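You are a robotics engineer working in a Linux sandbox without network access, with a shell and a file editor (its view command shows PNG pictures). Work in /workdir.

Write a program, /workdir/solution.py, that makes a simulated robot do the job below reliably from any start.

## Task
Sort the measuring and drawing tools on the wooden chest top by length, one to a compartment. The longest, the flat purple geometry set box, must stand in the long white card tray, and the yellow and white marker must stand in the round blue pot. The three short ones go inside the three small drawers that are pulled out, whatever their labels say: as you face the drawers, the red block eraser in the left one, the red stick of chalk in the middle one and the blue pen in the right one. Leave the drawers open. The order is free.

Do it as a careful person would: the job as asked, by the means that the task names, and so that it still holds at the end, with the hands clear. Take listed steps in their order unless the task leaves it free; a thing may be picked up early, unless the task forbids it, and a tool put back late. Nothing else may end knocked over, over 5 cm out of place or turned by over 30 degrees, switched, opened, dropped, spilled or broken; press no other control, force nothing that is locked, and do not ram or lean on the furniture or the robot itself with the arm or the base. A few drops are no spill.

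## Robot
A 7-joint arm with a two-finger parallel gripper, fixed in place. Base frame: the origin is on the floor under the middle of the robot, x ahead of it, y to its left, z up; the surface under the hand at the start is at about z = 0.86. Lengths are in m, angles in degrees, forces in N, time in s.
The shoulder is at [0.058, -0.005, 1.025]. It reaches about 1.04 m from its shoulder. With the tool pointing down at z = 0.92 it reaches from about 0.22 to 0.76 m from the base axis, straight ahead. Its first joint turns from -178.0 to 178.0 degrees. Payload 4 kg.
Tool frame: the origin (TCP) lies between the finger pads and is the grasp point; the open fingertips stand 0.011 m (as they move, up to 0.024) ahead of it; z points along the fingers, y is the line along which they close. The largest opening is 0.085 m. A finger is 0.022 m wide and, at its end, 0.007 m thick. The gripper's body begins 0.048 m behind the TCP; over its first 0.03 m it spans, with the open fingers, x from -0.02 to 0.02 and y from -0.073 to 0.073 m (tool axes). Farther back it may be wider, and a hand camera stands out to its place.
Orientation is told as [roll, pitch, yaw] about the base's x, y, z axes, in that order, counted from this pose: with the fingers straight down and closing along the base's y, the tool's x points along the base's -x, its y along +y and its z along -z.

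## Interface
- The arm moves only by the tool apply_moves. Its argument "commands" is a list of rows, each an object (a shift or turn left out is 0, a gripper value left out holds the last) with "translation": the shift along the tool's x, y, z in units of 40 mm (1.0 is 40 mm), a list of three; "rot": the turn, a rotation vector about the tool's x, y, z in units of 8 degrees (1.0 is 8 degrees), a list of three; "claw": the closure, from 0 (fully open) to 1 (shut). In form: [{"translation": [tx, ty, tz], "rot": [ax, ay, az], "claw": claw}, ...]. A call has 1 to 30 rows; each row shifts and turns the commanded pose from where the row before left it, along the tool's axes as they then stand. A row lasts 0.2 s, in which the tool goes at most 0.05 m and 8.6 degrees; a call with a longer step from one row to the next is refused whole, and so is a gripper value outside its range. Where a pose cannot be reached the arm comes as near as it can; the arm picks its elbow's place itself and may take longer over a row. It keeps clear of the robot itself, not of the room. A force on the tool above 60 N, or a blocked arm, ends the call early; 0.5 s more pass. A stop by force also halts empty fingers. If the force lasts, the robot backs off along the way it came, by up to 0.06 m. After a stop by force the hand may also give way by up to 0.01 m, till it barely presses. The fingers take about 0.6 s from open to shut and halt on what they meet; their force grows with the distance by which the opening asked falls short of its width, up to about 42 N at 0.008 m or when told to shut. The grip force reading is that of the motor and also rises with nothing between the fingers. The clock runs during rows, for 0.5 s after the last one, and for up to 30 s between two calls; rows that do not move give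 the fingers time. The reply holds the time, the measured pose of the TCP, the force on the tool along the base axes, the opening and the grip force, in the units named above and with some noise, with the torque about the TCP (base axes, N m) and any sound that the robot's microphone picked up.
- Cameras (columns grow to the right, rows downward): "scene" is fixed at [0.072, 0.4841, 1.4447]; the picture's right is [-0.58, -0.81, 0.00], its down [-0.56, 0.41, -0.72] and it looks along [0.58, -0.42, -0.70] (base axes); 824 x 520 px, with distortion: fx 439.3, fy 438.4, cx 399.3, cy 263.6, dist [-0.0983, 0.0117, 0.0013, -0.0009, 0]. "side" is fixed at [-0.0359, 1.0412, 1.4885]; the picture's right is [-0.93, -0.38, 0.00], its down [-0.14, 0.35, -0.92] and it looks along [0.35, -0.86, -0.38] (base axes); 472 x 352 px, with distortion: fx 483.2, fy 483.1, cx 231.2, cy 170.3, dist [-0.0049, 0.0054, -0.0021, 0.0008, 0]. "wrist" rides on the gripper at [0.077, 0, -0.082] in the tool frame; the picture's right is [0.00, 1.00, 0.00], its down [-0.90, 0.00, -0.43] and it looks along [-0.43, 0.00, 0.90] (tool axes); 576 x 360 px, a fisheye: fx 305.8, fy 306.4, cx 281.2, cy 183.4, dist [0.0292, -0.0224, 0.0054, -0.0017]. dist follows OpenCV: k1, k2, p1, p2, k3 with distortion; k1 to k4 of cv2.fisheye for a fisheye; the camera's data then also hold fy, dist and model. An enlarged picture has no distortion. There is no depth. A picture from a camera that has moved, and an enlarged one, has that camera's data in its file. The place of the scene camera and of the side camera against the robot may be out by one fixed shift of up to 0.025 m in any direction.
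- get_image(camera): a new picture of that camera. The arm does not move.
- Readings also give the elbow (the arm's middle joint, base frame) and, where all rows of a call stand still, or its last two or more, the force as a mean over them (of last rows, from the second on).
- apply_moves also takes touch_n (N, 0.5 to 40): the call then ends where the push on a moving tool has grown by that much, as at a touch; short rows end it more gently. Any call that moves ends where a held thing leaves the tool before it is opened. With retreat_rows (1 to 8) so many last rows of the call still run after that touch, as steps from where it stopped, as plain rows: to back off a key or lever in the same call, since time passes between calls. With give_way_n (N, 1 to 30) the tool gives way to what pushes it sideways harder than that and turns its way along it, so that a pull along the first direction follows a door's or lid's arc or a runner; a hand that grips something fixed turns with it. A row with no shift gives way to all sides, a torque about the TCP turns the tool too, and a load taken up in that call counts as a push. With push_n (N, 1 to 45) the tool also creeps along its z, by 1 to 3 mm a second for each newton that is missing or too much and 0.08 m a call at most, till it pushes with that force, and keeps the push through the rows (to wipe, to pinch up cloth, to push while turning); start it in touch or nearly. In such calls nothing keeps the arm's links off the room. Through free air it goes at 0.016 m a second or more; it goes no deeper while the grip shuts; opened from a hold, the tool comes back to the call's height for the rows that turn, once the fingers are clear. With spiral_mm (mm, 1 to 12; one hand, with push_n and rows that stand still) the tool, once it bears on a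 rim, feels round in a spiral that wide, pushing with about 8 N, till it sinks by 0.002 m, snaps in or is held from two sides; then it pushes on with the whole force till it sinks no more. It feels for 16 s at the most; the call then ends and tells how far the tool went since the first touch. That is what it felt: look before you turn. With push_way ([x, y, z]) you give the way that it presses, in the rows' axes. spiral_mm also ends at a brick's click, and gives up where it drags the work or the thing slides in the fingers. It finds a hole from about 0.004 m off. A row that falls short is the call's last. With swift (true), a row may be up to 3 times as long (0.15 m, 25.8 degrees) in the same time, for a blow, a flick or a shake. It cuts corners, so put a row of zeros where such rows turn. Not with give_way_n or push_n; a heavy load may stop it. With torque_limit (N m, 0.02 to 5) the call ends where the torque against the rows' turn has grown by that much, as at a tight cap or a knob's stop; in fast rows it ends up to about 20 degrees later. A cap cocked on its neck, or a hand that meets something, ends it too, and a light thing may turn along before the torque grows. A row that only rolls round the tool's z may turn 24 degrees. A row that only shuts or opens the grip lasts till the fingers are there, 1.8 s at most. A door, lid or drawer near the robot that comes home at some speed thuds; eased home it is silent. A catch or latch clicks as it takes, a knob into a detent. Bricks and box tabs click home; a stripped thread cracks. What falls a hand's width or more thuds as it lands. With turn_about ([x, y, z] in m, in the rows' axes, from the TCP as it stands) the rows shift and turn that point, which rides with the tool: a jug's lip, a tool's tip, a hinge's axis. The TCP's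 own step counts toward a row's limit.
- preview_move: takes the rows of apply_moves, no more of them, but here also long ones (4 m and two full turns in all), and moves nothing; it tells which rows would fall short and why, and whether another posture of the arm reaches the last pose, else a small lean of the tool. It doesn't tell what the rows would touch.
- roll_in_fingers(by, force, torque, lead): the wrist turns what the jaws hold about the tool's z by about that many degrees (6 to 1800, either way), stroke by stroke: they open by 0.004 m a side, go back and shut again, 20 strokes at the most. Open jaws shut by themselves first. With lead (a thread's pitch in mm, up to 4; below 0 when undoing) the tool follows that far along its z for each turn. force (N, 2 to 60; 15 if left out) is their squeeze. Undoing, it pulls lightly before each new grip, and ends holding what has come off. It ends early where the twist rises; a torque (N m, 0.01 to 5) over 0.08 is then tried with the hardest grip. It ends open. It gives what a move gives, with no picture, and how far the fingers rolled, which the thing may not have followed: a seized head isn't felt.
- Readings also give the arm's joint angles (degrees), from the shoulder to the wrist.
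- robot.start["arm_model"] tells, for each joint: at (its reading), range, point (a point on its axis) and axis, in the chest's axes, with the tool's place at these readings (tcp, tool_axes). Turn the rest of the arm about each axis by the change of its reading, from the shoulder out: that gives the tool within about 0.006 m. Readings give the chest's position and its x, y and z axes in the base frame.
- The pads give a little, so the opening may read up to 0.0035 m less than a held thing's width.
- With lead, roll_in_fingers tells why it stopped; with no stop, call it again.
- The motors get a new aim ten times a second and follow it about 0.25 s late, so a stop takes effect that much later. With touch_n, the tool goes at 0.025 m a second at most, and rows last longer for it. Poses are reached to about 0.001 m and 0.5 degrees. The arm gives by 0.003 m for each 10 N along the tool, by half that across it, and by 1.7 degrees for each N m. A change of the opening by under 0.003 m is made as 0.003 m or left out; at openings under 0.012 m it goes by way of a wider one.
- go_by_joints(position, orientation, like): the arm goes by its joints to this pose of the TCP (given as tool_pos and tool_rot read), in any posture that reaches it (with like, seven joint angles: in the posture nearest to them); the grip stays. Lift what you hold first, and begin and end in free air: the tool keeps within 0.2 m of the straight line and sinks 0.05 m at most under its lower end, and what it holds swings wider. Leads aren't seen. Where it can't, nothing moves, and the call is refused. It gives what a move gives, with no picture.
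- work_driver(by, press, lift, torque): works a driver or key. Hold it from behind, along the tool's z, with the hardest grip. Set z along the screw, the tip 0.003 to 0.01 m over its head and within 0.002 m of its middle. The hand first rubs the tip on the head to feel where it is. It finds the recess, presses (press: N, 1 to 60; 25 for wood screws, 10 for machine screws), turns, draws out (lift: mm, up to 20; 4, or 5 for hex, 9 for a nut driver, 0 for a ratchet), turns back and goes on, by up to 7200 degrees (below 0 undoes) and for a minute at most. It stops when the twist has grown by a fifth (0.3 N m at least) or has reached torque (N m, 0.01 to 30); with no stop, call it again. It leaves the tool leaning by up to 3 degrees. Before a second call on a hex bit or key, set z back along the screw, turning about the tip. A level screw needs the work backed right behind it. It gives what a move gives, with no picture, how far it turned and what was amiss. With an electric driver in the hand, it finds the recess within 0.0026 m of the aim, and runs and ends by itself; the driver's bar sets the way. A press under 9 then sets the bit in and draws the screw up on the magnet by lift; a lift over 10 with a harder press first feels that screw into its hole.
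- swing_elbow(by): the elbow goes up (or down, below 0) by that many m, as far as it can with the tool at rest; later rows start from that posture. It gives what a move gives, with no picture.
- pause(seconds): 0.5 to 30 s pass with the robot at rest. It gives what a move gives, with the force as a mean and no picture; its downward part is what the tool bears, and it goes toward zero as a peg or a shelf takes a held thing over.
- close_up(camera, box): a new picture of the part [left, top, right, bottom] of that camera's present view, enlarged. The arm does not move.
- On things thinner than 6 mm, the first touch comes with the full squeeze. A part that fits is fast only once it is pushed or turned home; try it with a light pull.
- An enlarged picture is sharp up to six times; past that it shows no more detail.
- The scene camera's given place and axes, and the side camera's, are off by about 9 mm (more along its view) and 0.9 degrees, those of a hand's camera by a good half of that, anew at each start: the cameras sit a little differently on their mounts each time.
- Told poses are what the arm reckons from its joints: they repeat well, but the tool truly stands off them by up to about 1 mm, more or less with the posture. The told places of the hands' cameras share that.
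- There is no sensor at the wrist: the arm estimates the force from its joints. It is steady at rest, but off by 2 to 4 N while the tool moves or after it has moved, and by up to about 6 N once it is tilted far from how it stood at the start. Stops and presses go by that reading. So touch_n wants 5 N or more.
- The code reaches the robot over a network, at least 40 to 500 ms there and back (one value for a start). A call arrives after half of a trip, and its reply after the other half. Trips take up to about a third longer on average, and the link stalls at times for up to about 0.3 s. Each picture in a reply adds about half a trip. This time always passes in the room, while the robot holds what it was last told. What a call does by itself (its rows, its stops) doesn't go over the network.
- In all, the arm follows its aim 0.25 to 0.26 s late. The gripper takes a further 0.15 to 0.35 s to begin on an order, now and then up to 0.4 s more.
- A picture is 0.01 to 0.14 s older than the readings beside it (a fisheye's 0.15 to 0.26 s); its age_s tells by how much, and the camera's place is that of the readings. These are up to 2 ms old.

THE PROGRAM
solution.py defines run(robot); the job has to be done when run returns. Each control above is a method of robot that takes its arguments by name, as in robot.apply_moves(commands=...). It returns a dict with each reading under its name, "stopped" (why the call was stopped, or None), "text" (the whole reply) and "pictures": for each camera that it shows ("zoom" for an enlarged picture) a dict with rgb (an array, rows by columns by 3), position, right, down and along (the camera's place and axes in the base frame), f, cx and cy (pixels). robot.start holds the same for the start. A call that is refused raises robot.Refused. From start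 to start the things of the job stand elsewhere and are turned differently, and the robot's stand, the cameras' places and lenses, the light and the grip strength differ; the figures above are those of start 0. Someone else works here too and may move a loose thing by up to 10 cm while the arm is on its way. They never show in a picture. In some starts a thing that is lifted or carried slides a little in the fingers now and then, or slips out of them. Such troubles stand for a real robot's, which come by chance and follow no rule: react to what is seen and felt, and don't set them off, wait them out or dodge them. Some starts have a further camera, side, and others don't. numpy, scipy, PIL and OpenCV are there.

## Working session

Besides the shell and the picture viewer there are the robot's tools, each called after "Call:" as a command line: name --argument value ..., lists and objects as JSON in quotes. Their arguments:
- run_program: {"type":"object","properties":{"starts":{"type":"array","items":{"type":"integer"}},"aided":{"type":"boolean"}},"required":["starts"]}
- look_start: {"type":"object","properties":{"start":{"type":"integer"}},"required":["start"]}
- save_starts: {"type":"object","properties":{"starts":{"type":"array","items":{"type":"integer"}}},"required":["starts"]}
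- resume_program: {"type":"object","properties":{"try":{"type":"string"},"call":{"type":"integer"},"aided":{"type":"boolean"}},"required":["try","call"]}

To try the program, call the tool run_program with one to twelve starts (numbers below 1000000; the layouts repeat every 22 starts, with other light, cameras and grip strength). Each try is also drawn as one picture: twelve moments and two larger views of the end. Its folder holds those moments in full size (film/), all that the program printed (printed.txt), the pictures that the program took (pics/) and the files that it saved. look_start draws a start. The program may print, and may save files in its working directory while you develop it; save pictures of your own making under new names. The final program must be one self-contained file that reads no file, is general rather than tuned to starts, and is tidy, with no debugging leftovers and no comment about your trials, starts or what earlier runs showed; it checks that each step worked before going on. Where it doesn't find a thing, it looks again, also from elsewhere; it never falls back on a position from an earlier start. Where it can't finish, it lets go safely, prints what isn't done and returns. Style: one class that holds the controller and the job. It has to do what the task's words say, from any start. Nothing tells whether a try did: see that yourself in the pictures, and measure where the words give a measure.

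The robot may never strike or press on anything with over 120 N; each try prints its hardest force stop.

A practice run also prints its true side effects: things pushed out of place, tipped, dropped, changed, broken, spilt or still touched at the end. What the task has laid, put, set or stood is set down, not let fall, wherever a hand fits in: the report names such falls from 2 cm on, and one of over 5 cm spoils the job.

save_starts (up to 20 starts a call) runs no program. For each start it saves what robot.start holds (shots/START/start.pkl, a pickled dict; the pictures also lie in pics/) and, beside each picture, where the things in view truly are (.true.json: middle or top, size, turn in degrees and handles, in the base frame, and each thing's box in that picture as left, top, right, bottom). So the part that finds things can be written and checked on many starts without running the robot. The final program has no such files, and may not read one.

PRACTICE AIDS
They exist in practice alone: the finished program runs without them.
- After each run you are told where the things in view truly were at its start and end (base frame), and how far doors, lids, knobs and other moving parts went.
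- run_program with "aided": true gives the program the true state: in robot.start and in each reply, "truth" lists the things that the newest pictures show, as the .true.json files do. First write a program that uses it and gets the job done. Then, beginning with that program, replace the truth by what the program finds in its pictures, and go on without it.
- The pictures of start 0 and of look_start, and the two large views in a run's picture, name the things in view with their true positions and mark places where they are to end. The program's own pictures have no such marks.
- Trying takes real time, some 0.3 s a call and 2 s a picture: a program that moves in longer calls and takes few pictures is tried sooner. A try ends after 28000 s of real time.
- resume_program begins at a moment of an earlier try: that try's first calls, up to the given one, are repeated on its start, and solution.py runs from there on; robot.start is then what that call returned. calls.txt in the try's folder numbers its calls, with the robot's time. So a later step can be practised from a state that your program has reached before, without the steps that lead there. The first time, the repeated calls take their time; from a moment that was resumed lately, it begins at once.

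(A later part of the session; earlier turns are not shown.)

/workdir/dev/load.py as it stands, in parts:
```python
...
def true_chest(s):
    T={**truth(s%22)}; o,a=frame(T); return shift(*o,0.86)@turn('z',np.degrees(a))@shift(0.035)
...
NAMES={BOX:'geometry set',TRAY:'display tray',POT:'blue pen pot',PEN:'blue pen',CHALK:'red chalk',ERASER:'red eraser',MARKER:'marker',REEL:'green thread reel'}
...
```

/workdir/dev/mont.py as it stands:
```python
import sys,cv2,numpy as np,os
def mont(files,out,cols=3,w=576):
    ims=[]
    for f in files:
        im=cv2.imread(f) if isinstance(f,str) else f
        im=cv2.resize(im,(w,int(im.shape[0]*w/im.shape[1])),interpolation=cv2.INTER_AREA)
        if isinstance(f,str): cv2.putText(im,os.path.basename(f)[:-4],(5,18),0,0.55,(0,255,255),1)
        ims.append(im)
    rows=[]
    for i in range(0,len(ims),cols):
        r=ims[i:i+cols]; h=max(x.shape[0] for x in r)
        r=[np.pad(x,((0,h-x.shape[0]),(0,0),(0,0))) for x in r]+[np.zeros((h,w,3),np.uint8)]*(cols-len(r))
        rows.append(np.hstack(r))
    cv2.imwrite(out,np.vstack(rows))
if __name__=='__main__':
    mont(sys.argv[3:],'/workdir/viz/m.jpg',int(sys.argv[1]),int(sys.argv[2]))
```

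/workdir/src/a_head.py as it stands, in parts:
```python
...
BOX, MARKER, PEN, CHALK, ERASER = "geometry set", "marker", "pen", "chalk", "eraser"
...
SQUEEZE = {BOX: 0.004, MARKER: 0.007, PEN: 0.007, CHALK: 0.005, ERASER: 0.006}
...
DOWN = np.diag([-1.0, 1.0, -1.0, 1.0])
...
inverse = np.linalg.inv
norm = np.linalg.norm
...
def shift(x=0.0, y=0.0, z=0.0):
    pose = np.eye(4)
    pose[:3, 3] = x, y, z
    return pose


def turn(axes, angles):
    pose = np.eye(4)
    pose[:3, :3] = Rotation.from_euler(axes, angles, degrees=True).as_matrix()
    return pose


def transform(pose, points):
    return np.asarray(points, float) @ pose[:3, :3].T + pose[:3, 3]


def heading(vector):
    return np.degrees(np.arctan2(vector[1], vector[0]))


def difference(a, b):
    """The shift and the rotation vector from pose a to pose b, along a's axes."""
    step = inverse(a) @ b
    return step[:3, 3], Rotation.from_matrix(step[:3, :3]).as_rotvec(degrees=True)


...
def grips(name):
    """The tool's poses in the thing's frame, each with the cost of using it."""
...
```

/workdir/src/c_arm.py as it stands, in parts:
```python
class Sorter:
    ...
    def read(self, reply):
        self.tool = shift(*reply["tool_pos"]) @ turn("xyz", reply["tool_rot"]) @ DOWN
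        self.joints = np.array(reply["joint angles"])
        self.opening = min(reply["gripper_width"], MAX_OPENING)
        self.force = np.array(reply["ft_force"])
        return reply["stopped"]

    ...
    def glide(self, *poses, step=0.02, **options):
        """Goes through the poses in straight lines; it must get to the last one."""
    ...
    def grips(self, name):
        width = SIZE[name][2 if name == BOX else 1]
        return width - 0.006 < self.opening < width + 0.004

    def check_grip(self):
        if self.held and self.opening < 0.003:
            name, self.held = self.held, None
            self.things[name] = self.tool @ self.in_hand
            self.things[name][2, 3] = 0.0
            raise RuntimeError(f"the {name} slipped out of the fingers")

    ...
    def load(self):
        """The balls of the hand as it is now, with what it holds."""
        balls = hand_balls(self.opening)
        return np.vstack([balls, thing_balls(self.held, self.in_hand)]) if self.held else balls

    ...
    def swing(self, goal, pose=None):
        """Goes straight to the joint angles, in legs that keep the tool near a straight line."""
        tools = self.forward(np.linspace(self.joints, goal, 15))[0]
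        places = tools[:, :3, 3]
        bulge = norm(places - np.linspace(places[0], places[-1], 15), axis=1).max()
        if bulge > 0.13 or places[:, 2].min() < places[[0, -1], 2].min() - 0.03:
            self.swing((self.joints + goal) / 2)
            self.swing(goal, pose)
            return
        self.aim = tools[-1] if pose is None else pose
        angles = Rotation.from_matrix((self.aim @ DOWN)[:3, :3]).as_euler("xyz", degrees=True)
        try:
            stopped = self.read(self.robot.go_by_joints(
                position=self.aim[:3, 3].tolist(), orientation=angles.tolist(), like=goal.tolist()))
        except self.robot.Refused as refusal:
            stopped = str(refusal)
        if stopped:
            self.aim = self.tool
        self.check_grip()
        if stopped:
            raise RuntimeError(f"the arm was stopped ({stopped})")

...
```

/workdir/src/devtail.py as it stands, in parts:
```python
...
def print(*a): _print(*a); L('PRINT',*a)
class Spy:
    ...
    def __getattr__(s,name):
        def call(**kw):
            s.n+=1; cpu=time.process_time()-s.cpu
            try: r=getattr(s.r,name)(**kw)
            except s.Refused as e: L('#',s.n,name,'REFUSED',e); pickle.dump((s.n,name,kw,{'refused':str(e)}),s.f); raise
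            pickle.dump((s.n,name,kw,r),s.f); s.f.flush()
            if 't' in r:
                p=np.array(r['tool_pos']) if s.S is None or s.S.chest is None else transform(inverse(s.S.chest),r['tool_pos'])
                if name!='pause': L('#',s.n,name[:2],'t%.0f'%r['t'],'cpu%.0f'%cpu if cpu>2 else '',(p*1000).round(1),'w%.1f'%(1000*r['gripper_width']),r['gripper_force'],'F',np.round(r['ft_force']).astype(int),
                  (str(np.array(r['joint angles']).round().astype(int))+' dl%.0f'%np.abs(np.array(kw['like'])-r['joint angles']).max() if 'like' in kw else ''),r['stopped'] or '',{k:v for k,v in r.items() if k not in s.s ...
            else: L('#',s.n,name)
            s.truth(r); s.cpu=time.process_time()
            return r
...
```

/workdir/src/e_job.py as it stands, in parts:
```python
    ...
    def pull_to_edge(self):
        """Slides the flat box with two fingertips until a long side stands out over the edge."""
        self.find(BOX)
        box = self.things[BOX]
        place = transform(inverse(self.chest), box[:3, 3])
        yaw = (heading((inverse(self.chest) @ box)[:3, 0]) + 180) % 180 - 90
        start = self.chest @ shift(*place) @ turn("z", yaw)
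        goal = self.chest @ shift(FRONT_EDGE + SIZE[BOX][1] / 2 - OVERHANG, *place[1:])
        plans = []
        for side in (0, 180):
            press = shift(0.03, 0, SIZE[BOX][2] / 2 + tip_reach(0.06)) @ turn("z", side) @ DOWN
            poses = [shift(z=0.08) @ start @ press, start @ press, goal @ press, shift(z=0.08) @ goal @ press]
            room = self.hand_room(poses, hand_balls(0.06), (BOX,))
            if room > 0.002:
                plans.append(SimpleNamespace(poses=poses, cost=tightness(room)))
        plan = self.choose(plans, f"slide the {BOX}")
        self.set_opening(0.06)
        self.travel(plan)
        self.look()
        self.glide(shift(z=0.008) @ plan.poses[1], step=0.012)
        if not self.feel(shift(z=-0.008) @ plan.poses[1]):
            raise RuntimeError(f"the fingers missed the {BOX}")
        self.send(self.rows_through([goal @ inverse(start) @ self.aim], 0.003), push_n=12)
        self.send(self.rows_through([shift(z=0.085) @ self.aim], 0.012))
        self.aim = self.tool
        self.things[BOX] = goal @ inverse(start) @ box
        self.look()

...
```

Call:
run_program --starts '[0]' --aided true

```text
start 0: the program ran to its end; ended at 378 s after 207 calls; force stops 0; side effects: none; picture: runs/009_start0/film.png
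truly, at the start (base frame, m): geometry set middle [0.33, -0.4, 0.872], turned 0.0 degrees; display tray middle [0.511, -0.355, 0.895], turned -134.0 degrees; red chalk middle [0.425, -0.152, 0.865], turned 63.0 degrees; red pompom drawer top [0.587, -0.033, 0.871], turned -90.0 degrees; red eraser middle [0.4, -0.011, 0.865], turned -18.0 degrees; red eraser drawer top [0.587, 0.092, 0.871], turned -90.0 degrees; marker middle [0.399, 0.205, 0.866], turned -80.0 degrees; blue pen pot middle [0.413, 0.315, 0.91], turned 44.0 degrees; blue pen middle [0.323, -0.061, 0.864], turned -98.0 degrees; red chalk drawer top [0.587, -0.158, 0.871], turned -90.0 degrees; pink magnet drawer middle [0.684, -0.283, 1.188], slid to 0.0 (shut 0.0, open 0.12); yellow magnet drawer middle [0.684, -0.283, 1.113], slid to 0.0 (shut 0.0, open 0.12); white magnet drawer middle [0.684, -0.283, 1.263], slid to 0.0 (shut 0.0, open 0.12); green magnet drawer middle [0.684, -0.283, 1.038], slid to 0.0 (shut 0.0, open 0.12); pink chalk drawer middle [0.684, -0.158, 1.188], slid to 0.0 (shut 0.0, open 0.12); yellow chalk drawer middle [0.684, -0.158, 1.113], slid to 0.0 (shut 0.0, open 0.12)
truly, at the end (base frame, m): geometry set middle [0.526, -0.341, 0.964], turned 22.0 degrees; display tray middle [0.511, -0.355, 0.895], turned -134.0 degrees; red chalk middle [0.569, -0.032, 0.876], turned -90.0 degrees; red pompom drawer top [0.587, -0.033, 0.871], turned -90.0 degrees; red eraser middle [0.399, -0.011, 0.865], turned -8.0 degrees; red eraser drawer top [0.587, 0.092, 0.871], turned -90.0 degrees; marker middle [0.413, 0.335, 0.936], turned -160.0 degrees; blue pen pot middle [0.413, 0.315, 0.91], turned 44.0 degrees; blue pen middle [0.585, -0.145, 0.876], turned 114.0 degrees;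 yellow die drawer middle [0.684, -0.533, 1.113], slid to 0.0 (shut 0.0, open 0.12); pink die drawer middle [0.684, -0.533, 1.188], slid to 0.0 (shut 0.0, open 0.12); yellow marble drawer middle [0.684, -0.408, 1.113], slid to 0.0 (shut 0.0, open 0.12); green die drawer middle [0.684, -0.533, 1.038], slid to 0.0 (shut 0.0, open 0.12); pink marble drawer middle [0.684, -0.408, 1.188], slid to 0.0 (shut 0.0, open 0.12); green die middle [0.686, -0.533, 1.029], turned -103.0 degrees; green marble drawer middle [0.684, -0.408, 1.038], slid to 0.0 (shut 0.0, open 0.12)
truly, parts that move: pink magnet drawer slides from 0 (shut) to 120 (open) mm: 0 at the start, 0 to 0 on the way, 0 at the end; yellow magnet drawer slides from 0 (shut) to 120 (open) mm: 0 at the start, 0 to 0 on the way, 0 at the end; white magnet drawer slides from 0 (shut) to 120 (open) mm: 0 at the start, 0 to 0 on the way, 0 at the end; green magnet drawer slides from 0 (shut) to 120 (open) mm: 0 at the start, 0 to 0 on the way, 0 at the end; pink chalk drawer slides from 0 (shut) to 120 (open) mm: 0 at the start, 0 to 0 on the way, 0 at the end; yellow chalk drawer slides from 0 (shut) to 120 (open) mm: 0 at the start, 0 to 0 on the way, 0 at the end; white chalk drawer slides from 0 (shut) to 120 (open) mm: 0 at the start, 0 to 0 on the way, 0 at the end; pink pompom drawer slides from 0 (shut) to 120 (open) mm: 0 at the start, 0 to 0 on the way, 0 at the end
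Trying again: the arm was stopped (the held thing left the tool; the commanded pose is now the measured one).
solution.py:1018: UserWarning: Gimbal lock detected. Setting third angle to zero since it is not possible to uniquely determine all angles.
  self.travel(plan)
```

```bash
cd /workdir; grep -v get_image runs/009_start0/log.txt | cut -c1-190 | sed -n '9,400p'; wc -l solution.py
```

```text
# 21 go t36  [-226.3 -289.2  272.7] w85.3 0.0 F [-1  0  2] [-10  -2  30  98   1  58   0] dl3  
# 24 go t40  [-225.7 -498.2  272.5] w85.3 0.1 F [-1  0  2] [-34  25  44  70 -32  71  38] dl0  
===== eraser 0
# 27 ap t49 cpu7 [-220.4 -458.8  272.8] w85.3 0.1 F [-1  0  2]   {'mean force': [-1.14, -0.19, 1.74]}
# 28 go t56  [-226.5    1.4  105.3] w85.3 0.0 F [0 1 1] [  5   9  25 116 -19  58 -79] dl3  
# 31 ap t59  [-226.4    1.3  105.2] w56.1 0.1 F [0 1 0]   {'mean force': [-0.03, 0.93, 0.5]}
# 32 ap t60  [-223.1   14.2   46.3] w56.4 0.1 F [-1  1  0]   
# 33 ap t65  [-222.3   17.4   21.6] w56.4 0.3 F [-1  1  2]  stopped in row 19: the force on the tool changed by as much as was asked; the commanded pose now lies on the row's line, as far al
# 34 ap t66  [-222.2   17.2   26.8] w56.1 0.0 F [0 1 1]   
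# 37 ap t69  [-222.3   17.2   26.6] w22.1 24.7 F [0 1 0]   {'mean force': [-0.39, 0.95, 0.25]}
# 40 ap t73  [-222.3   17.3  126.4] w22.1 24.6 F [0 2 0]   
      T red eraser [0.4, -0.011, 0.966] -19.0 0 z [0.96, 0.971] inhand [ 0.  -0.2 20.8]
room 0.0014499999999999982 2.448033333333334
# 43 go t77  [-223.    20.7  124.8] w16.0 0.1 F [0 0 1] [  4   8  20 111 -16  63 -75] dl228 the held thing left the tool; the commanded pose is now the measured one {'heard': 'thud'}
      T red eraser [0.399, -0.011, 0.865] -8.0 0 z [0.86, 0.871] inhand [ 23.8  -1.  117.4]
PRINT Trying again: the arm was stopped (the held thing left the tool; the commanded pose is now the measured one).
# 44 ap t79  [-223.5   19.6  185.3] w16.0 0.1 F [0 1 0]   
===== eraser 1
room 0.002624021275787954 2.0421979917619897
# 45 go t92  [-194.1  124.9  116.2] w16.0 0.0 F [-1  1  1] [-11   8 -31 114  11  48 154] dl1  
# 48 ap t96  [-86.6 125.3 116.1] w16.0 0.1 F [-1  1  2]   
# 49 ap t100  [-74.1 125.1  44.5] w16.0 0.1 F [0 1 1]   
# 50 ap t102  [-74.5 125.3  37.3] w16.0 0.1 F [0 0 2]  stopped in row 9: the force on the tool changed by as much as was asked; the commanded pose now lies on the row's line, as far along as
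# 53 ap t104  [-74.3 125.2  37.3] w27.2 0.0 F [0 0 2]   {'mean force': [-0.2, -0.09, 1.74]}
# 54 ap t107  [-79.1 124.6 147.2] w27.2 0.0 F [-2  1  1]   
# 55 ap t109  [-79.  124.9 146.9] w85.3 0.2 F [-2  1  1]   {'mean force': [-1.63, 1.01, 1.27]}
===== chalk 0
# 58 ap t111  [-79.  124.9 146.9] w85.3 0.1 F [-2  1  1]   {'mean force': [-1.64, 0.99, 1.29]}
# 59 go t115  [-134.8    7.7  132.2] w85.3 0.0 F [0 1 1] [-24  21 -22  93   1  68  92] dl0  
# 60 go t121  [-175.1 -129.6  104.7] w85.3 0.1 F [1 1 1] [-27  28  -5  86   2  78  -6] dl3  
# 63 ap t124  [-175.1 -129.6  104.8] w43.9 0.0 F [1 1 1]   {'mean force': [1.36, 1.02, 1.24]}
# 64 ap t125  [-188.6 -123.6   46. ] w43.9 0.0 F [1 0 2]   
# 65 ap t130  [-190.6 -122.2   23.7] w43.9 0.0 F [0 0 2]  stopped in row 19: the force on the tool changed by as much as was asked; the commanded pose now lies on the row's line, as far alon
# 66 ap t131  [-190.6 -122.1   26.9] w43.9 0.0 F [1 1 1]   
# 69 ap t133  [-190.6 -122.2   26.7] w10.5 20.5 F [1 1 1]   {'mean force': [0.72, 0.77, 0.97]}
# 72 ap t137  [-191.1 -122.2  127.7] w10.5 22.1 F [ 1 -1  0]   
      T red chalk [0.425, -0.152, 0.966] 63.0 1 z [0.961, 0.971] inhand [-0.7  0.2 22.3]
room 0.004252747993499168 1.8733790092164824
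# 75 go t147  [-196.6   -0.2  119.5] w10.5 22.1 F [-1  0  2] [-78  24 -92 119  37  50 147] dl2  
      T red chalk [0.432, -0.033, 0.958] -90.0 4 z [0.951, 0.966] inhand [-1.3 -0.7 22.8]
# 78 ap t151  [-72.1  -0.2 119.6] w10.5 21.8 F [-1  0  1]   
      T red chalk [0.557, -0.033, 0.958] -90.0 4 z [0.951, 0.965] inhand [-1.7 -0.8 23.1]
# 79 ap t155  [-59.9   0.   48. ] w10.5 22.1 F [0 1 1]   
      T red chalk [0.569, -0.032, 0.887] -90.0 4 z [0.879, 0.894] inhand [-1.7 -0.  22.4]
# 80 ap t158  [-59.9   0.7  38. ] w10.5 22.7 F [-1  0  2]  stopped in row 10: the force on the tool changed by as much as was asked; the commanded pose now lies on the row's line, as far alo
      T red chalk [0.569, -0.032, 0.876] -90.0 1 z [0.871, 0.881] inhand [-1.4 -0.7 23.4]
# 83 ap t160  [-59.8   0.3  38. ] w21.1 0.1 F [-1  0  2]   {'mean force': [-0.91, 0.32, 1.5]}
# 84 ap t163  [-66.7  -1.2 149.5] w21.1 0.1 F [-2  1  2]   
# 85 ap t165  [-67.   -1.2 148.7] w85.3 0.1 F [-2  1  3]   {'mean force': [-1.72, 0.77, 2.37]}
===== pen 0
# 88 ap t167  [-67.   -1.1 148.7] w85.3 0.1 F [-2  1  3]   {'mean force': [-1.79, 0.74, 2.72]}
# 89 go t175  [-145.8  -24.5  124.7] w85.3 0.1 F [0 1 1] [-47  25 -58 100  29  64  12] dl3  
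# 90 go t178  [-240.6  -36.6  100.1] w85.3 0.0 F [ 3 -1  1] [-44  37 -54  93  22  89 -23] dl3  
# 93 ap t181  [-240.5  -36.7  100.2] w42.8 0.1 F [ 3 -1  1]   {'mean force': [2.55, -0.9, 1.16]}
# 94 ap t183  [-269.9  -33.    45.8] w42.8 0.0 F [2 0 1]   
# 95 ap t188  [-275.4  -31.6   24.5] w43.2 0.2 F [ 2 -1  0]  stopped in row 19: the force on the tool changed by as much as was asked; the commanded pose now lies on the row's line, as far a
# 96 ap t188  [-275.4  -31.9   27.6] w43.2 0.0 F [ 2 -1  0]   
# 99 ap t191  [-275.4  -31.8   27.4] w9.9 31.1 F [ 2 -1  0]   {'mean force': [1.93, -0.95, -0.09]}
# 102 ap t195  [-275.9  -31.8  128.2] w9.9 31.5 F [1 0 1]   
      T blue pen [0.323, -0.061, 0.965] -98.0 0 z [0.961, 0.969] inhand [-10.2   0.2  30.4]
room 0.0009807652365671814 2.75385257802991
# 105 go t204  [-212.4 -119.2  141.4] w9.9 30.8 F [-1  0  1] [ -68   13  -46  105    3   59 -134] dl3  
      T blue pen [0.423, -0.146, 0.973] 114.0 16 z [0.95, 0.996] inhand [-10.7  -1.   30.5]
# 108 ap t207  [-120.3 -118.7  141. ] w9.9 30.6 F [-1  1  0]   
      T blue pen [0.515, -0.145, 0.973] 114.0 16 z [0.949, 0.996] inhand [-10.9  -0.7  30.1]
# 109 ap t213  [ -55.  -120.9   51.6] w9.9 30.8 F [-2  1  1]   
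      T blue pen [0.585, -0.145, 0.887] 114.0 4 z [0.877, 0.896] inhand [-10.6  -0.6  30.3]
# 110 ap t215  [ -54.7 -121.6   39.3] w9.9 31.0 F [-2  2  4]   
      T blue pen [0.585, -0.145, 0.876] 114.0 0 z [0.871, 0.88] inhand [-11.    0.2  29.1]
# 113 ap t218  [ -55.4 -121.2   37.8] w20.4 0.0 F [-3  1  3]   {'mean force': [-2.03, 1.27, 3.49]}
# 114 ap t221  [ -61.2 -123.5  152. ] w20.4 0.0 F [0 1 1]   
# 115 ap t222  [ -61.1 -123.4  151.8] w85.3 0.1 F [0 1 1]   {'mean force': [-0.29, 1.39, 0.81]}
===== marker 0
# 118 ap t224  [ -61.1 -123.4  151.8] w85.3 0.1 F [0 1 1]   {'mean force': [-0.33, 1.41, 0.75]}
# 119 go t228  [-155.6   42.5  118.7] w85.3 0.1 F [0 2 0] [-46  23 -43 102  -7  58 -97] dl3  
# 120 go t240  [-277.8  226.6  105.2] w85.3 0.0 F [-1  1  2] [-26  24 -85 118  38  58 114] dl1  
# 123 ap t242  [-277.7  226.7  105.3] w47.3 0.2 F [-1  1  2]   {'mean force': [-0.64, 0.97, 1.79]}
# 124 ap t244  [-267.4  229.7   46.6] w47.3 0.1 F [-1  0  2]   
# 125 ap t248  [-264.2  230.7   23. ] w47.3 0.2 F [0 0 2]  stopped in row 19: the force on the tool changed by as much as was asked; the commanded pose now lies on the row's line, as far alo
# 126 ap t249  [-264.1  230.3   26.2] w47.3 0.1 F [0 1 2]   
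# 129 ap t252  [-264.1  230.4   26.2] w14.3 41.5 F [0 1 2]   {'mean force': [-0.39, 1.1, 1.51]}
# 132 ap t256  [-264.6  230.2  126.3] w14.3 41.7 F [-1  0  0]   
      T marker [0.399, 0.205, 0.967] -80.0 1 z [0.96, 0.973] inhand [-39.6  -0.7  26.6]
room 0.012222093494828713 0.10289019401963934
# 135 go t262  [-264.6  321.7  265.3] w14.3 41.9 F [ 2  1 -2] [-37  36 -71  96 -27  69 112] dl1  
      T marker [0.363, 0.297, 1.079] -145.0 69 z [1.007, 1.151] inhand [-39.2  -0.4  26.8]
# 136 go t264  [-206.8  347.4  248.8] w14.3 42.0 F [ 3  1 -1] [-34  35 -57 105 -51  57 114] dl0  
      T marker [0.412, 0.327, 1.063] -169.0 80 z [0.988, 1.138] inhand [-38.9   0.5  26.9]
# 139 ap t271  [-206.6  347.6  132.5] w14.3 42.4 F [ 3  0 -1]   
      T marker [0.412, 0.327, 0.946] -169.0 80 z [0.871, 1.021] inhand [-39.6   0.2  27. ]
# 140 ap t273  [-206.3  347.8  124.8] w14.3 41.6 F [ 2  2 -1]  stopped in row 9: the force on the tool changed by as much as was asked; the commanded pose now lies on the row's line, as far 
      T marker [0.412, 0.327, 0.939] -169.0 80 z [0.864, 1.014] inhand [-39.   -0.1  26.6]
# 143 ap t276  [-206.3  347.9  124.7] w25.8 0.0 F [ 2  2 -2]   {'mean force': [1.94, 1.76, -1.7]}
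      T marker [0.413, 0.335, 0.936] -160.0 70 z [0.864, 1.009] inhand [-39.1   2.2  34.8]
# 144 ap t278  [-193.5  272.7  151.2] w25.8 0.2 F [ 2  2 -2]   
# 145 ap t279  [-193.6  272.5  151.5] w85.3 0.1 F [ 2  2 -2]   {'mean force': [1.79, 1.76, -2.34]}
===== geometry set 0
# 148 go t283  [-116.1  -67.7  154.1] w85.3 0.1 F [-1  2 -1] [-63  31 -33  96 -32  66 102] dl1  
# 149 go t286  [-323.6 -366.6  252.2] w85.3 0.1 F [-1  0  1] [-86  14 -13  84 -22  76  77] dl3  
# 152 ap t289  [-324.4 -367.5  252.7] w60.5 0.1 F [-1  1  1]   {'mean force': [-1.28, 0.38, 1.16]}
# 153 go t292  [-259.4 -366.7  124.1] w60.5 0.2 F [-1  1  1] [-60  30 -12  80   6  72  48] dl2  
# 156 ap t295  [-259.6 -367.2   51.7] w60.5 0.1 F [0 0 1]   
      T geometry set [0.33, -0.336, 0.873] -1.0 90 z [0.86, 0.885] inhand [-31.4 -63.5  38.8]
# 157 ap t297  [-259.7 -367.3   43.6] w60.5 0.2 F [-1  1  3]  stopped in row 10: the force on the tool changed by as much as was asked; the commanded pose now lies on the row's line, as far 
      T geometry set [0.33, -0.321, 0.872] -1.0 90 z [0.86, 0.885] inhand [-31.3 -78.5  31.8]
# 158 ap t301  [-302.  -367.5   40. ] w62.6 6.9 F [ 2  2 12]   
      T geometry set [0.287, -0.33, 0.872] 0.0 90 z [0.86, 0.885] inhand [-32.3 -69.8  27.9]
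# 159 ap t302  [-304.7 -366.3   58.2] w59.5 0.0 F [-1  1  2]  stopped in row 3: the held thing left the tool; the commanded pose is now the measured one {'stopped in row 3': 'the held thing 
      T geometry set [0.287, -0.328, 0.872] 0.0 90 z [0.86, 0.885] inhand [-29.7 -70.6  46. ]
# 162 go t306  [-369.1 -367.1  253.6] w59.5 0.0 F [-1  0  0] [-86  13  -5  85 -24  79  85] dl1  
# 165 ap t309  [-369.  -367.   253.2] w85.3 0.1 F [-1  0  1]   {'mean force': [-1.23, -0.01, 0.62]}
# 166 go t312  [-460.5 -335.8   12.3] w85.3 0.0 F [-2  1  0] [-122   68   -4  106  -59   91   83] dl0  
# 169 ap t314  [-460.5 -335.8   12.5] w59.2 0.0 F [-2  1  0]   {'mean force': [-1.96, 0.59, 0.24]}
# 170 ap t318  [-380.3 -335.3   12. ] w59.2 0.0 F [-2 -1  0]   
# 173 ap t322  [-380.8 -335.4   12.3] w24.5 15.6 F [-2 -1  0]   {'mean force': [-1.98, -1.34, 0.5]}
# 176 ap t326  [-381.3 -335.   112.5] w24.5 14.8 F [-2  0 -1]   
      T geometry set [0.286, -0.328, 0.972] 0.0 90 z [0.96, 0.985] inhand [-38.9   0.4  46.5]
room 0.016210166410298335 0.0
# 179 go t330  [-187.5 -312.4  214.6] w24.5 15.3 F [-1  0 -3] [-94  49 -21 109 -82  85 102] dl0  
      T geometry set [0.473, -0.302, 1.057] 15.0 52 z [0.978, 1.136] inhand [-38.9   0.3  46.5]
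# 180 go t332  [-137.8 -325.8  239.4] w24.5 15.1 F [-1  2 -1] [-83  44 -14  96 -80  86 138] dl0  
      T geometry set [0.527, -0.341, 1.06] 22.0 0 z [0.959, 1.16] inhand [-39.4   0.5  46.9]
# 183 ap t338  [-138.6 -326.3  152. ] w24.5 15.7 F [-1  2 -2]   
      T geometry set [0.526, -0.342, 0.972] 22.0 0 z [0.872, 1.073] inhand [-40.    0.8  46.5]
# 184 ap t340  [-138.  -325.9  143.8] w24.5 15.5 F [-1  1  0]  stopped in row 10: the force on the tool changed by as much as was asked; the commanded pose now lies on the row's line, as far
      T geometry set [0.526, -0.341, 0.964] 22.0 0 z [0.864, 1.064] inhand [-39.8  -0.   46.1]
# 187 ap t343  [-138.1 -325.9  143.7] w50.0 0.1 F [-1  2  0]   {'mean force': [-1.2, 1.47, -0.19]}
# 188 ap t345  [-212.9 -356.2  143.7] w50.0 0.1 F [-1  1  0]   
# 189 ap t346  [-212.9 -356.1  143.8] w84.7 0.0 F [0 1 0]   {'mean force': [-0.52, 1.12, -0.33]}
# 192 go t350  [-225.9 -290.3  150.3] w84.7 0.0 F [-1  1 -1] [-86  45  -7 100 -64  89 128] dl0  
# 193 go t360  [-234.2  352.6  273.3] w84.7 0.0 F [-1  2  2] [ 35  10 -29  86  28  75 -68] dl2  
# 196 go t364  [-226.2  164.1  272.5] w84.7 0.2 F [-1  0  2] [ 25   1 -18  95  26  82 -87] dl1  
# 199 go t368  [-226.6  -45.8  272.9] w84.7 0.0 F [-1  0  2] [  8 -11   5 106  20  67 -47] dl1  
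# 202 go t373  [-226.4 -255.2  272.8] w84.7 0.0 F [-1  1  1] [-6 -2 34 97  1 59  0] dl4  
# 205 go t377  [-226.1 -466.2  272.8] w84.7 0.1 F [-2  0  1] [-39  24  37  68 -29  71  35] dl2  
1098 solution.py
```

View /workdir/runs/009_start0/film.png

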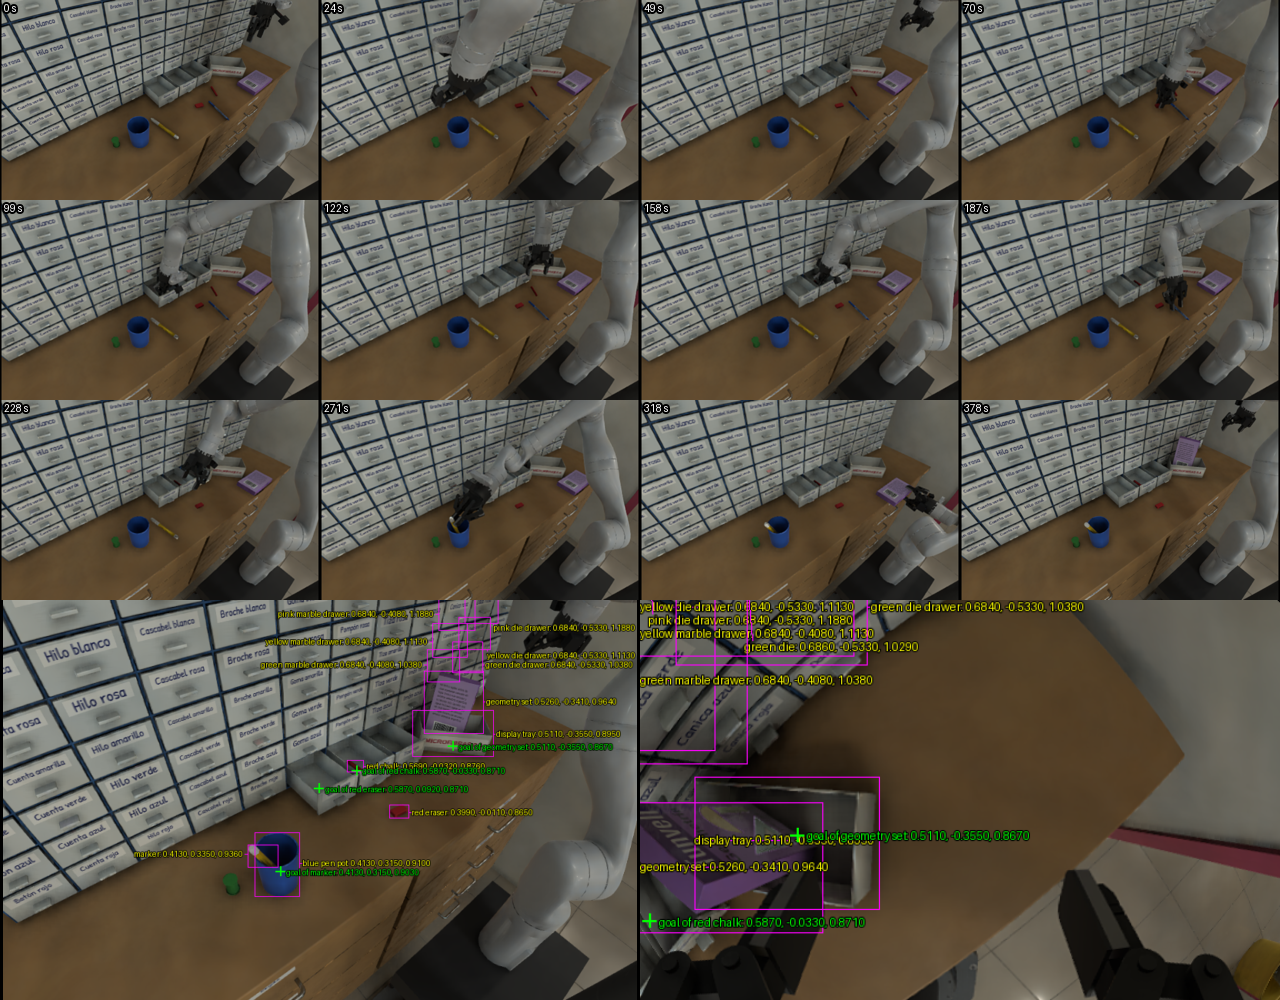

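```bash
cd /workdir; ls runs/009_start0/pics | grep png | tr '\n' ' '; grep get_image runs/009_start0/log.txt | cut -d' ' -f2 | tr '\n' ' '; cat > dev/pics.py <<'E'
import sys; sys.path.insert(0,'/workdir/dev')
import pickle,cv2,numpy as np
from mont import mont
def rec(run):
    f=open(f'/workdir/runs/{run}/rec.pkl','rb'); R=[]
    while True:
        try: R.append(pickle.load(f))
        except EOFError: return R
ims=[]
for a in sys.argv[3:]:
    if '_' in a: R={r[0]:r for r in rec(a)}; continue
    p=list(R[int(a)][3]['pictures'].values())[0]
    im=np.clip(p['rgb'][:,:,::-1]*1.3,0,255).astype(np.uint8).copy(); cv2.putText(im,a,(5,22),0,0.7,(0,255,255),2); ims.append(im)
mont(ims,'/workdir/viz/m.jpg',int(sys.argv[1]),int(sys.argv[2]))
E
python3 dev/pics.py 4 440 009_start0 30 36 39 42 71 77 82 87 92 98 101 107 112 117 122 128 131 138 142 147 168 172 178 182
```

```text
000_scene.png 000_side.png 000_wrist.png 005_wrist.png 008_wrist.png 012_wrist.png 017_wrist.png 020_wrist.png 024_wrist.png 028_wrist.png 031_wrist.png 037_wrist.png 044_wrist.png 048_wrist.png 051_wrist.png 058_wrist.png 064_wrist.png 070_wrist.png 077_wrist.png 084_wrist.png 087_wrist.png 091_wrist.png 095_wrist.png 101_wrist.png 106_wrist.png 113_wrist.png 120_wrist.png 123_wrist.png 126_wrist.png 130_wrist.png 136_wrist.png 141_wrist.png 148_wrist.png 154_wrist.png 158_wrist.png 161_wrist.png 165_wrist.png 170_wrist.png 175_wrist.png 180_wrist.png 184_wrist.png 191_wrist.png 194_wrist.png 198_wrist.png 203_wrist.png 206_wrist.png 209_wrist.png 213_wrist.png 218_wrist.png 223_wrist.png 228_wrist.png 231_wrist.png 234_wrist.png 237_wrist.png 240_wrist.png 4 7 10 14 17 20 23 26 30 36 39 42 47 52 57 62 68 71 74 77 82 87 92 98 101 104 107 112 117 122 128 131 134 138 142 147 151 155 161 164 168 172 175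 178 182 186 191 195 198 201 204 207 
```

View /workdir/viz/m.jpg

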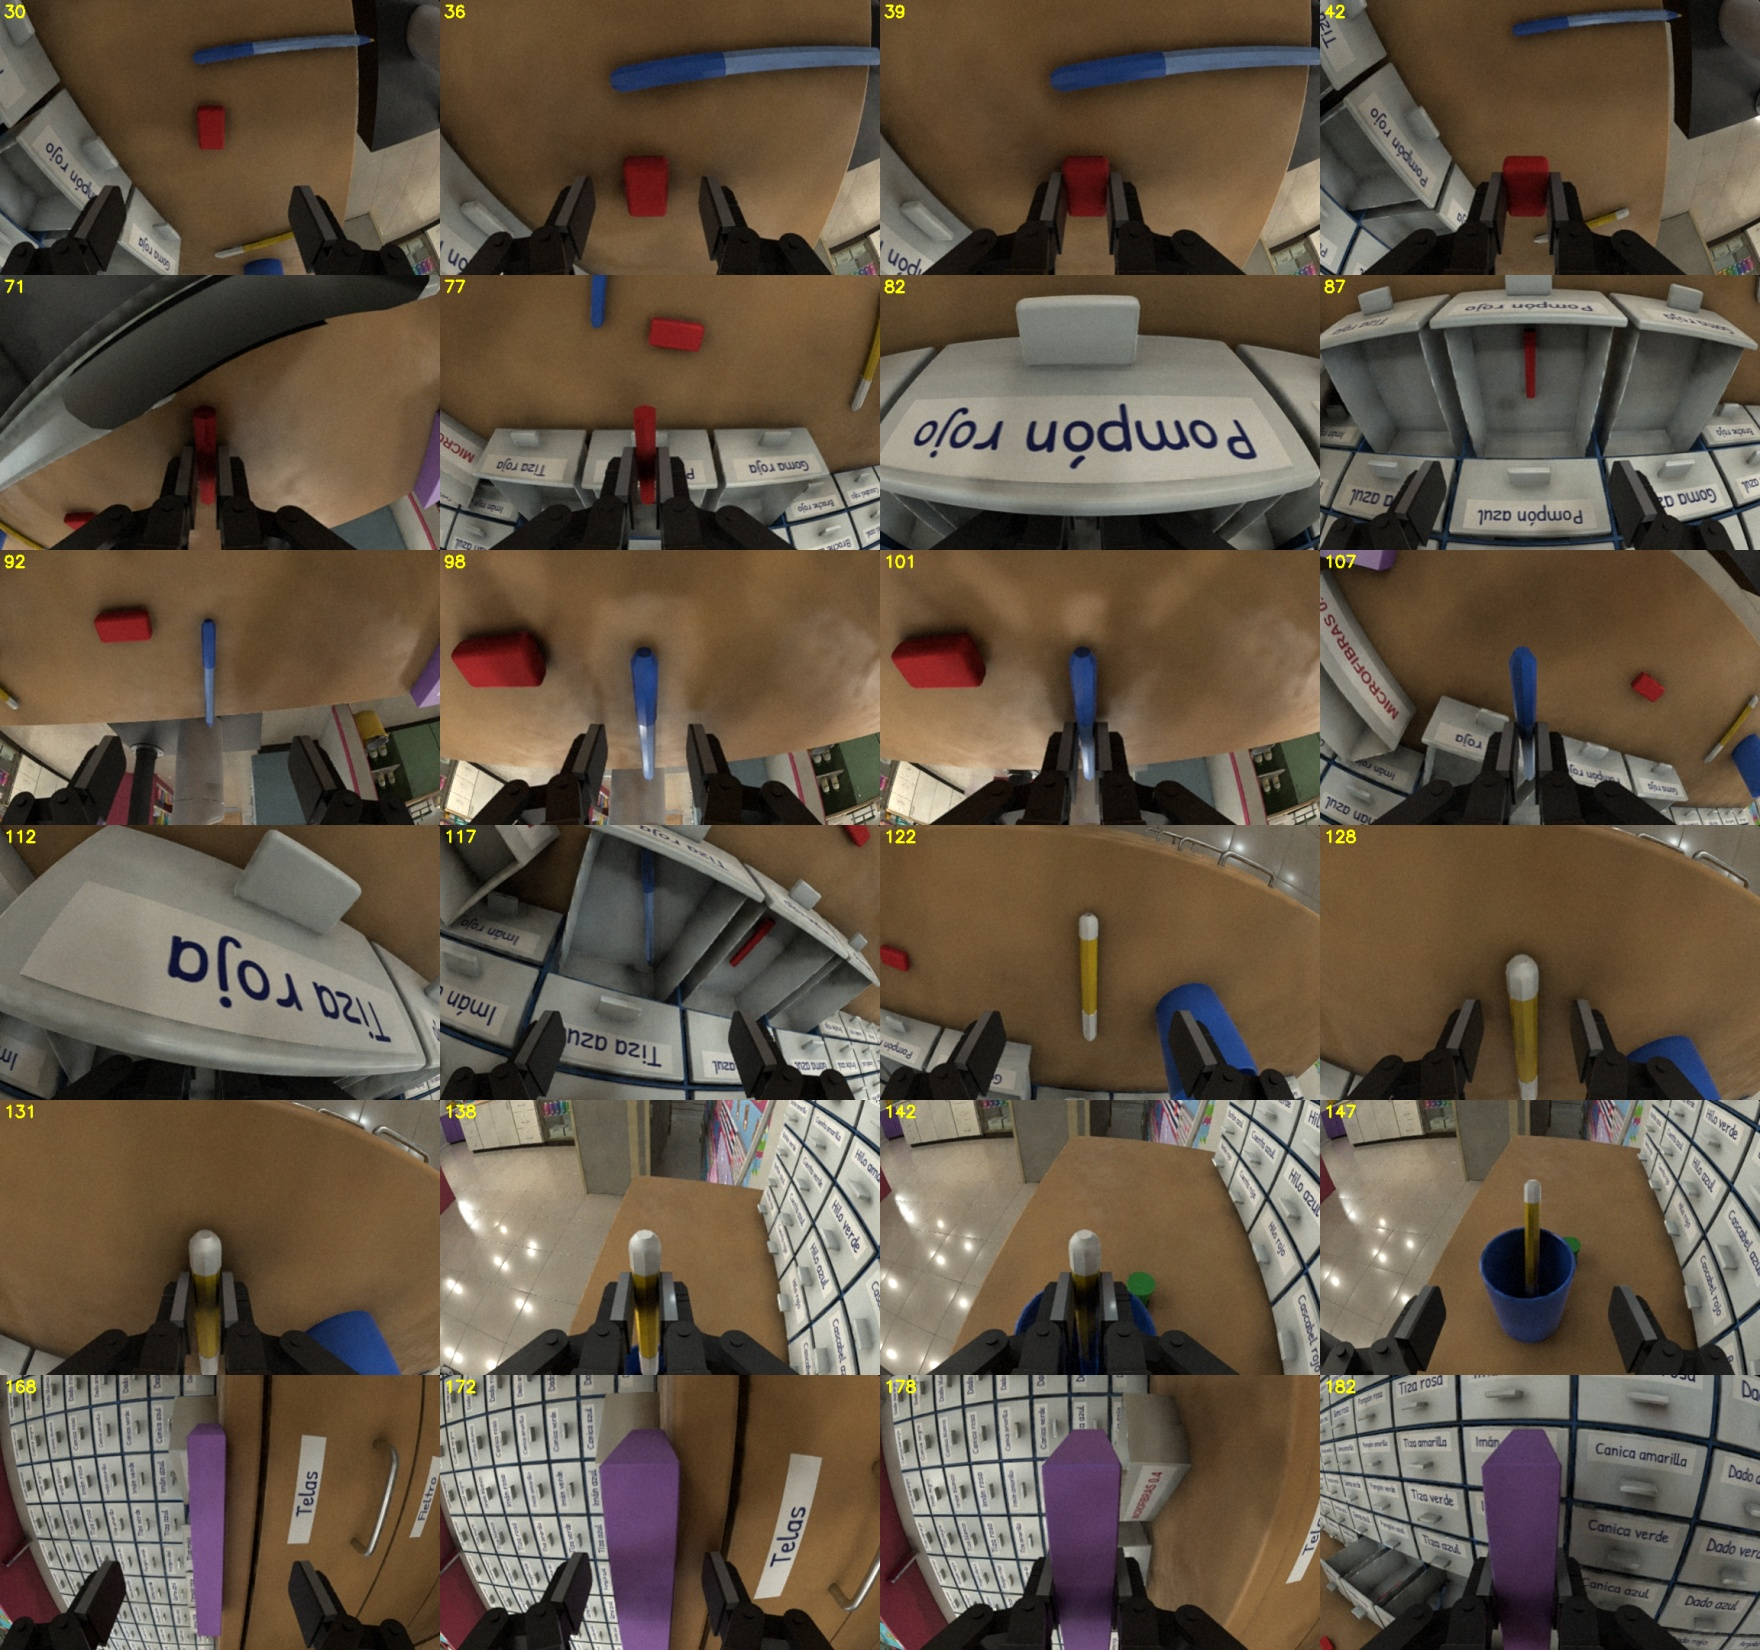

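```bash
cd /workdir/src; python3 - <<'E'
s=open('c_arm.py').read()
s=s.replace("return width - 0.006 < self.opening < width + 0.004","return width - SQUEEZE[name] + 0.0015 < self.opening < width + 0.005")
s=s.replace("if self.held and self.opening < 0.003:","if self.held and not self.grips(self.held):")
s=s.replace('''        angles = Rotation.from_matrix((self.aim @ DOWN)[:3, :3]).as_euler("xyz", degrees=True)
''','')
s=s.replace("orientation=angles.tolist()","orientation=roll_pitch_yaw(self.aim @ DOWN)")
open('c_arm.py','w').write(s)
s=open('a_head.py').read()
s=s.replace('''def difference(a, b):''','''def roll_pitch_yaw(pose):
    yaw = heading(pose[:3, 0])
    rest = turn("z", -yaw) @ pose
    return [float(angle) for angle in (heading((rest[1, 1], -rest[1, 2])), heading((rest[0, 0], -rest[2, 0])), yaw)]


def difference(a, b):''')
open('a_head.py','w').write(s)
s=open('e_job.py').read()
s=s.replace('''        self.aim = self.tool
        self.things[BOX] = goal''','''        self.aim = self.tool
        self.glide(plan.poses[3])
        self.things[BOX] = goal''')
open('e_job.py','w').write(s)
s=open('devtail.py').read()
s=s.replace("r['stopped'] or ''","(r['stopped'] or '')[:45]").replace("and k!='truth'}","and k!='truth' and k!='mean force' and 'stopped' not in k}")
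open('devtail.py','w').write(s)
E
cat ?_*.py devtail.py > ../solution.py; cd ..; python3 - <<'E'
import sys; sys.path.insert(0,'/workdir/dev')
from load import *
for a in ((10,20,30),(170,-80,-100),(30,90,10)):
    print(np.abs(turn('xyz',roll_pitch_yaw(turn('xyz',a)))-turn('xyz',a)).max())
E
cat > dev/events.py <<'E'
"""lists moves of things that are not held, slides in the hand and slips (aided runs)"""
import sys; sys.path.insert(0,'/workdir/dev')
from load import *
for run in sys.argv[1:]:
    run=os.path.basename(run); s=int(run.split('start')[1].split('_')[0]); C=inverse(true_chest(s)); R=rec(run); P={}; H={}; held=False; print(run); t0=0; tool=None
    for n,name,kw,r in R:
        if 'tool_pos' in r:
            prev=tool; tool=shift(*r["tool_pos"]) @ turn("xyz", r["tool_rot"]) @ DOWN; t=r['t']; was=held; held=r['gripper_force']>3 and r['gripper_width']<0.03
            if held and not was: t0=t
            if r['stopped'] and 'as much as' not in r['stopped'] and (was or 'left the tool' not in r['stopped']): print('   #%d t%.1f (held %.1f)'%(n,t,t-t0),name,r['stopped'][:60],r.get('heard',''),transform(C,tool[:3,3]).round(3))
        for k in r.get('truth') or []:
            if k['name'] not in NAMES.values(): continue
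            c=np.array(k['centre']); h=transform(inverse(tool),c); nm=k['name']
            if nm in P and norm(c-P[nm])>0.004 and norm(h-H[nm])>0.003:
                print('   #%d t%.1f'%(n,t),name[:2],nm,'HELD%.1f'%(t-t0) if held else '',transform(C,P[nm]).round(3),'->',transform(C,c).round(3),k['yaw'],k['tilt'],'inhand',(H[nm]*1000).round(),(h*1000).round())
            P[nm]=c; H[nm]=h
E
```

```text
5.551115123125783e-17
1.1102230246251565e-16
3.3306690738754696e-16
```

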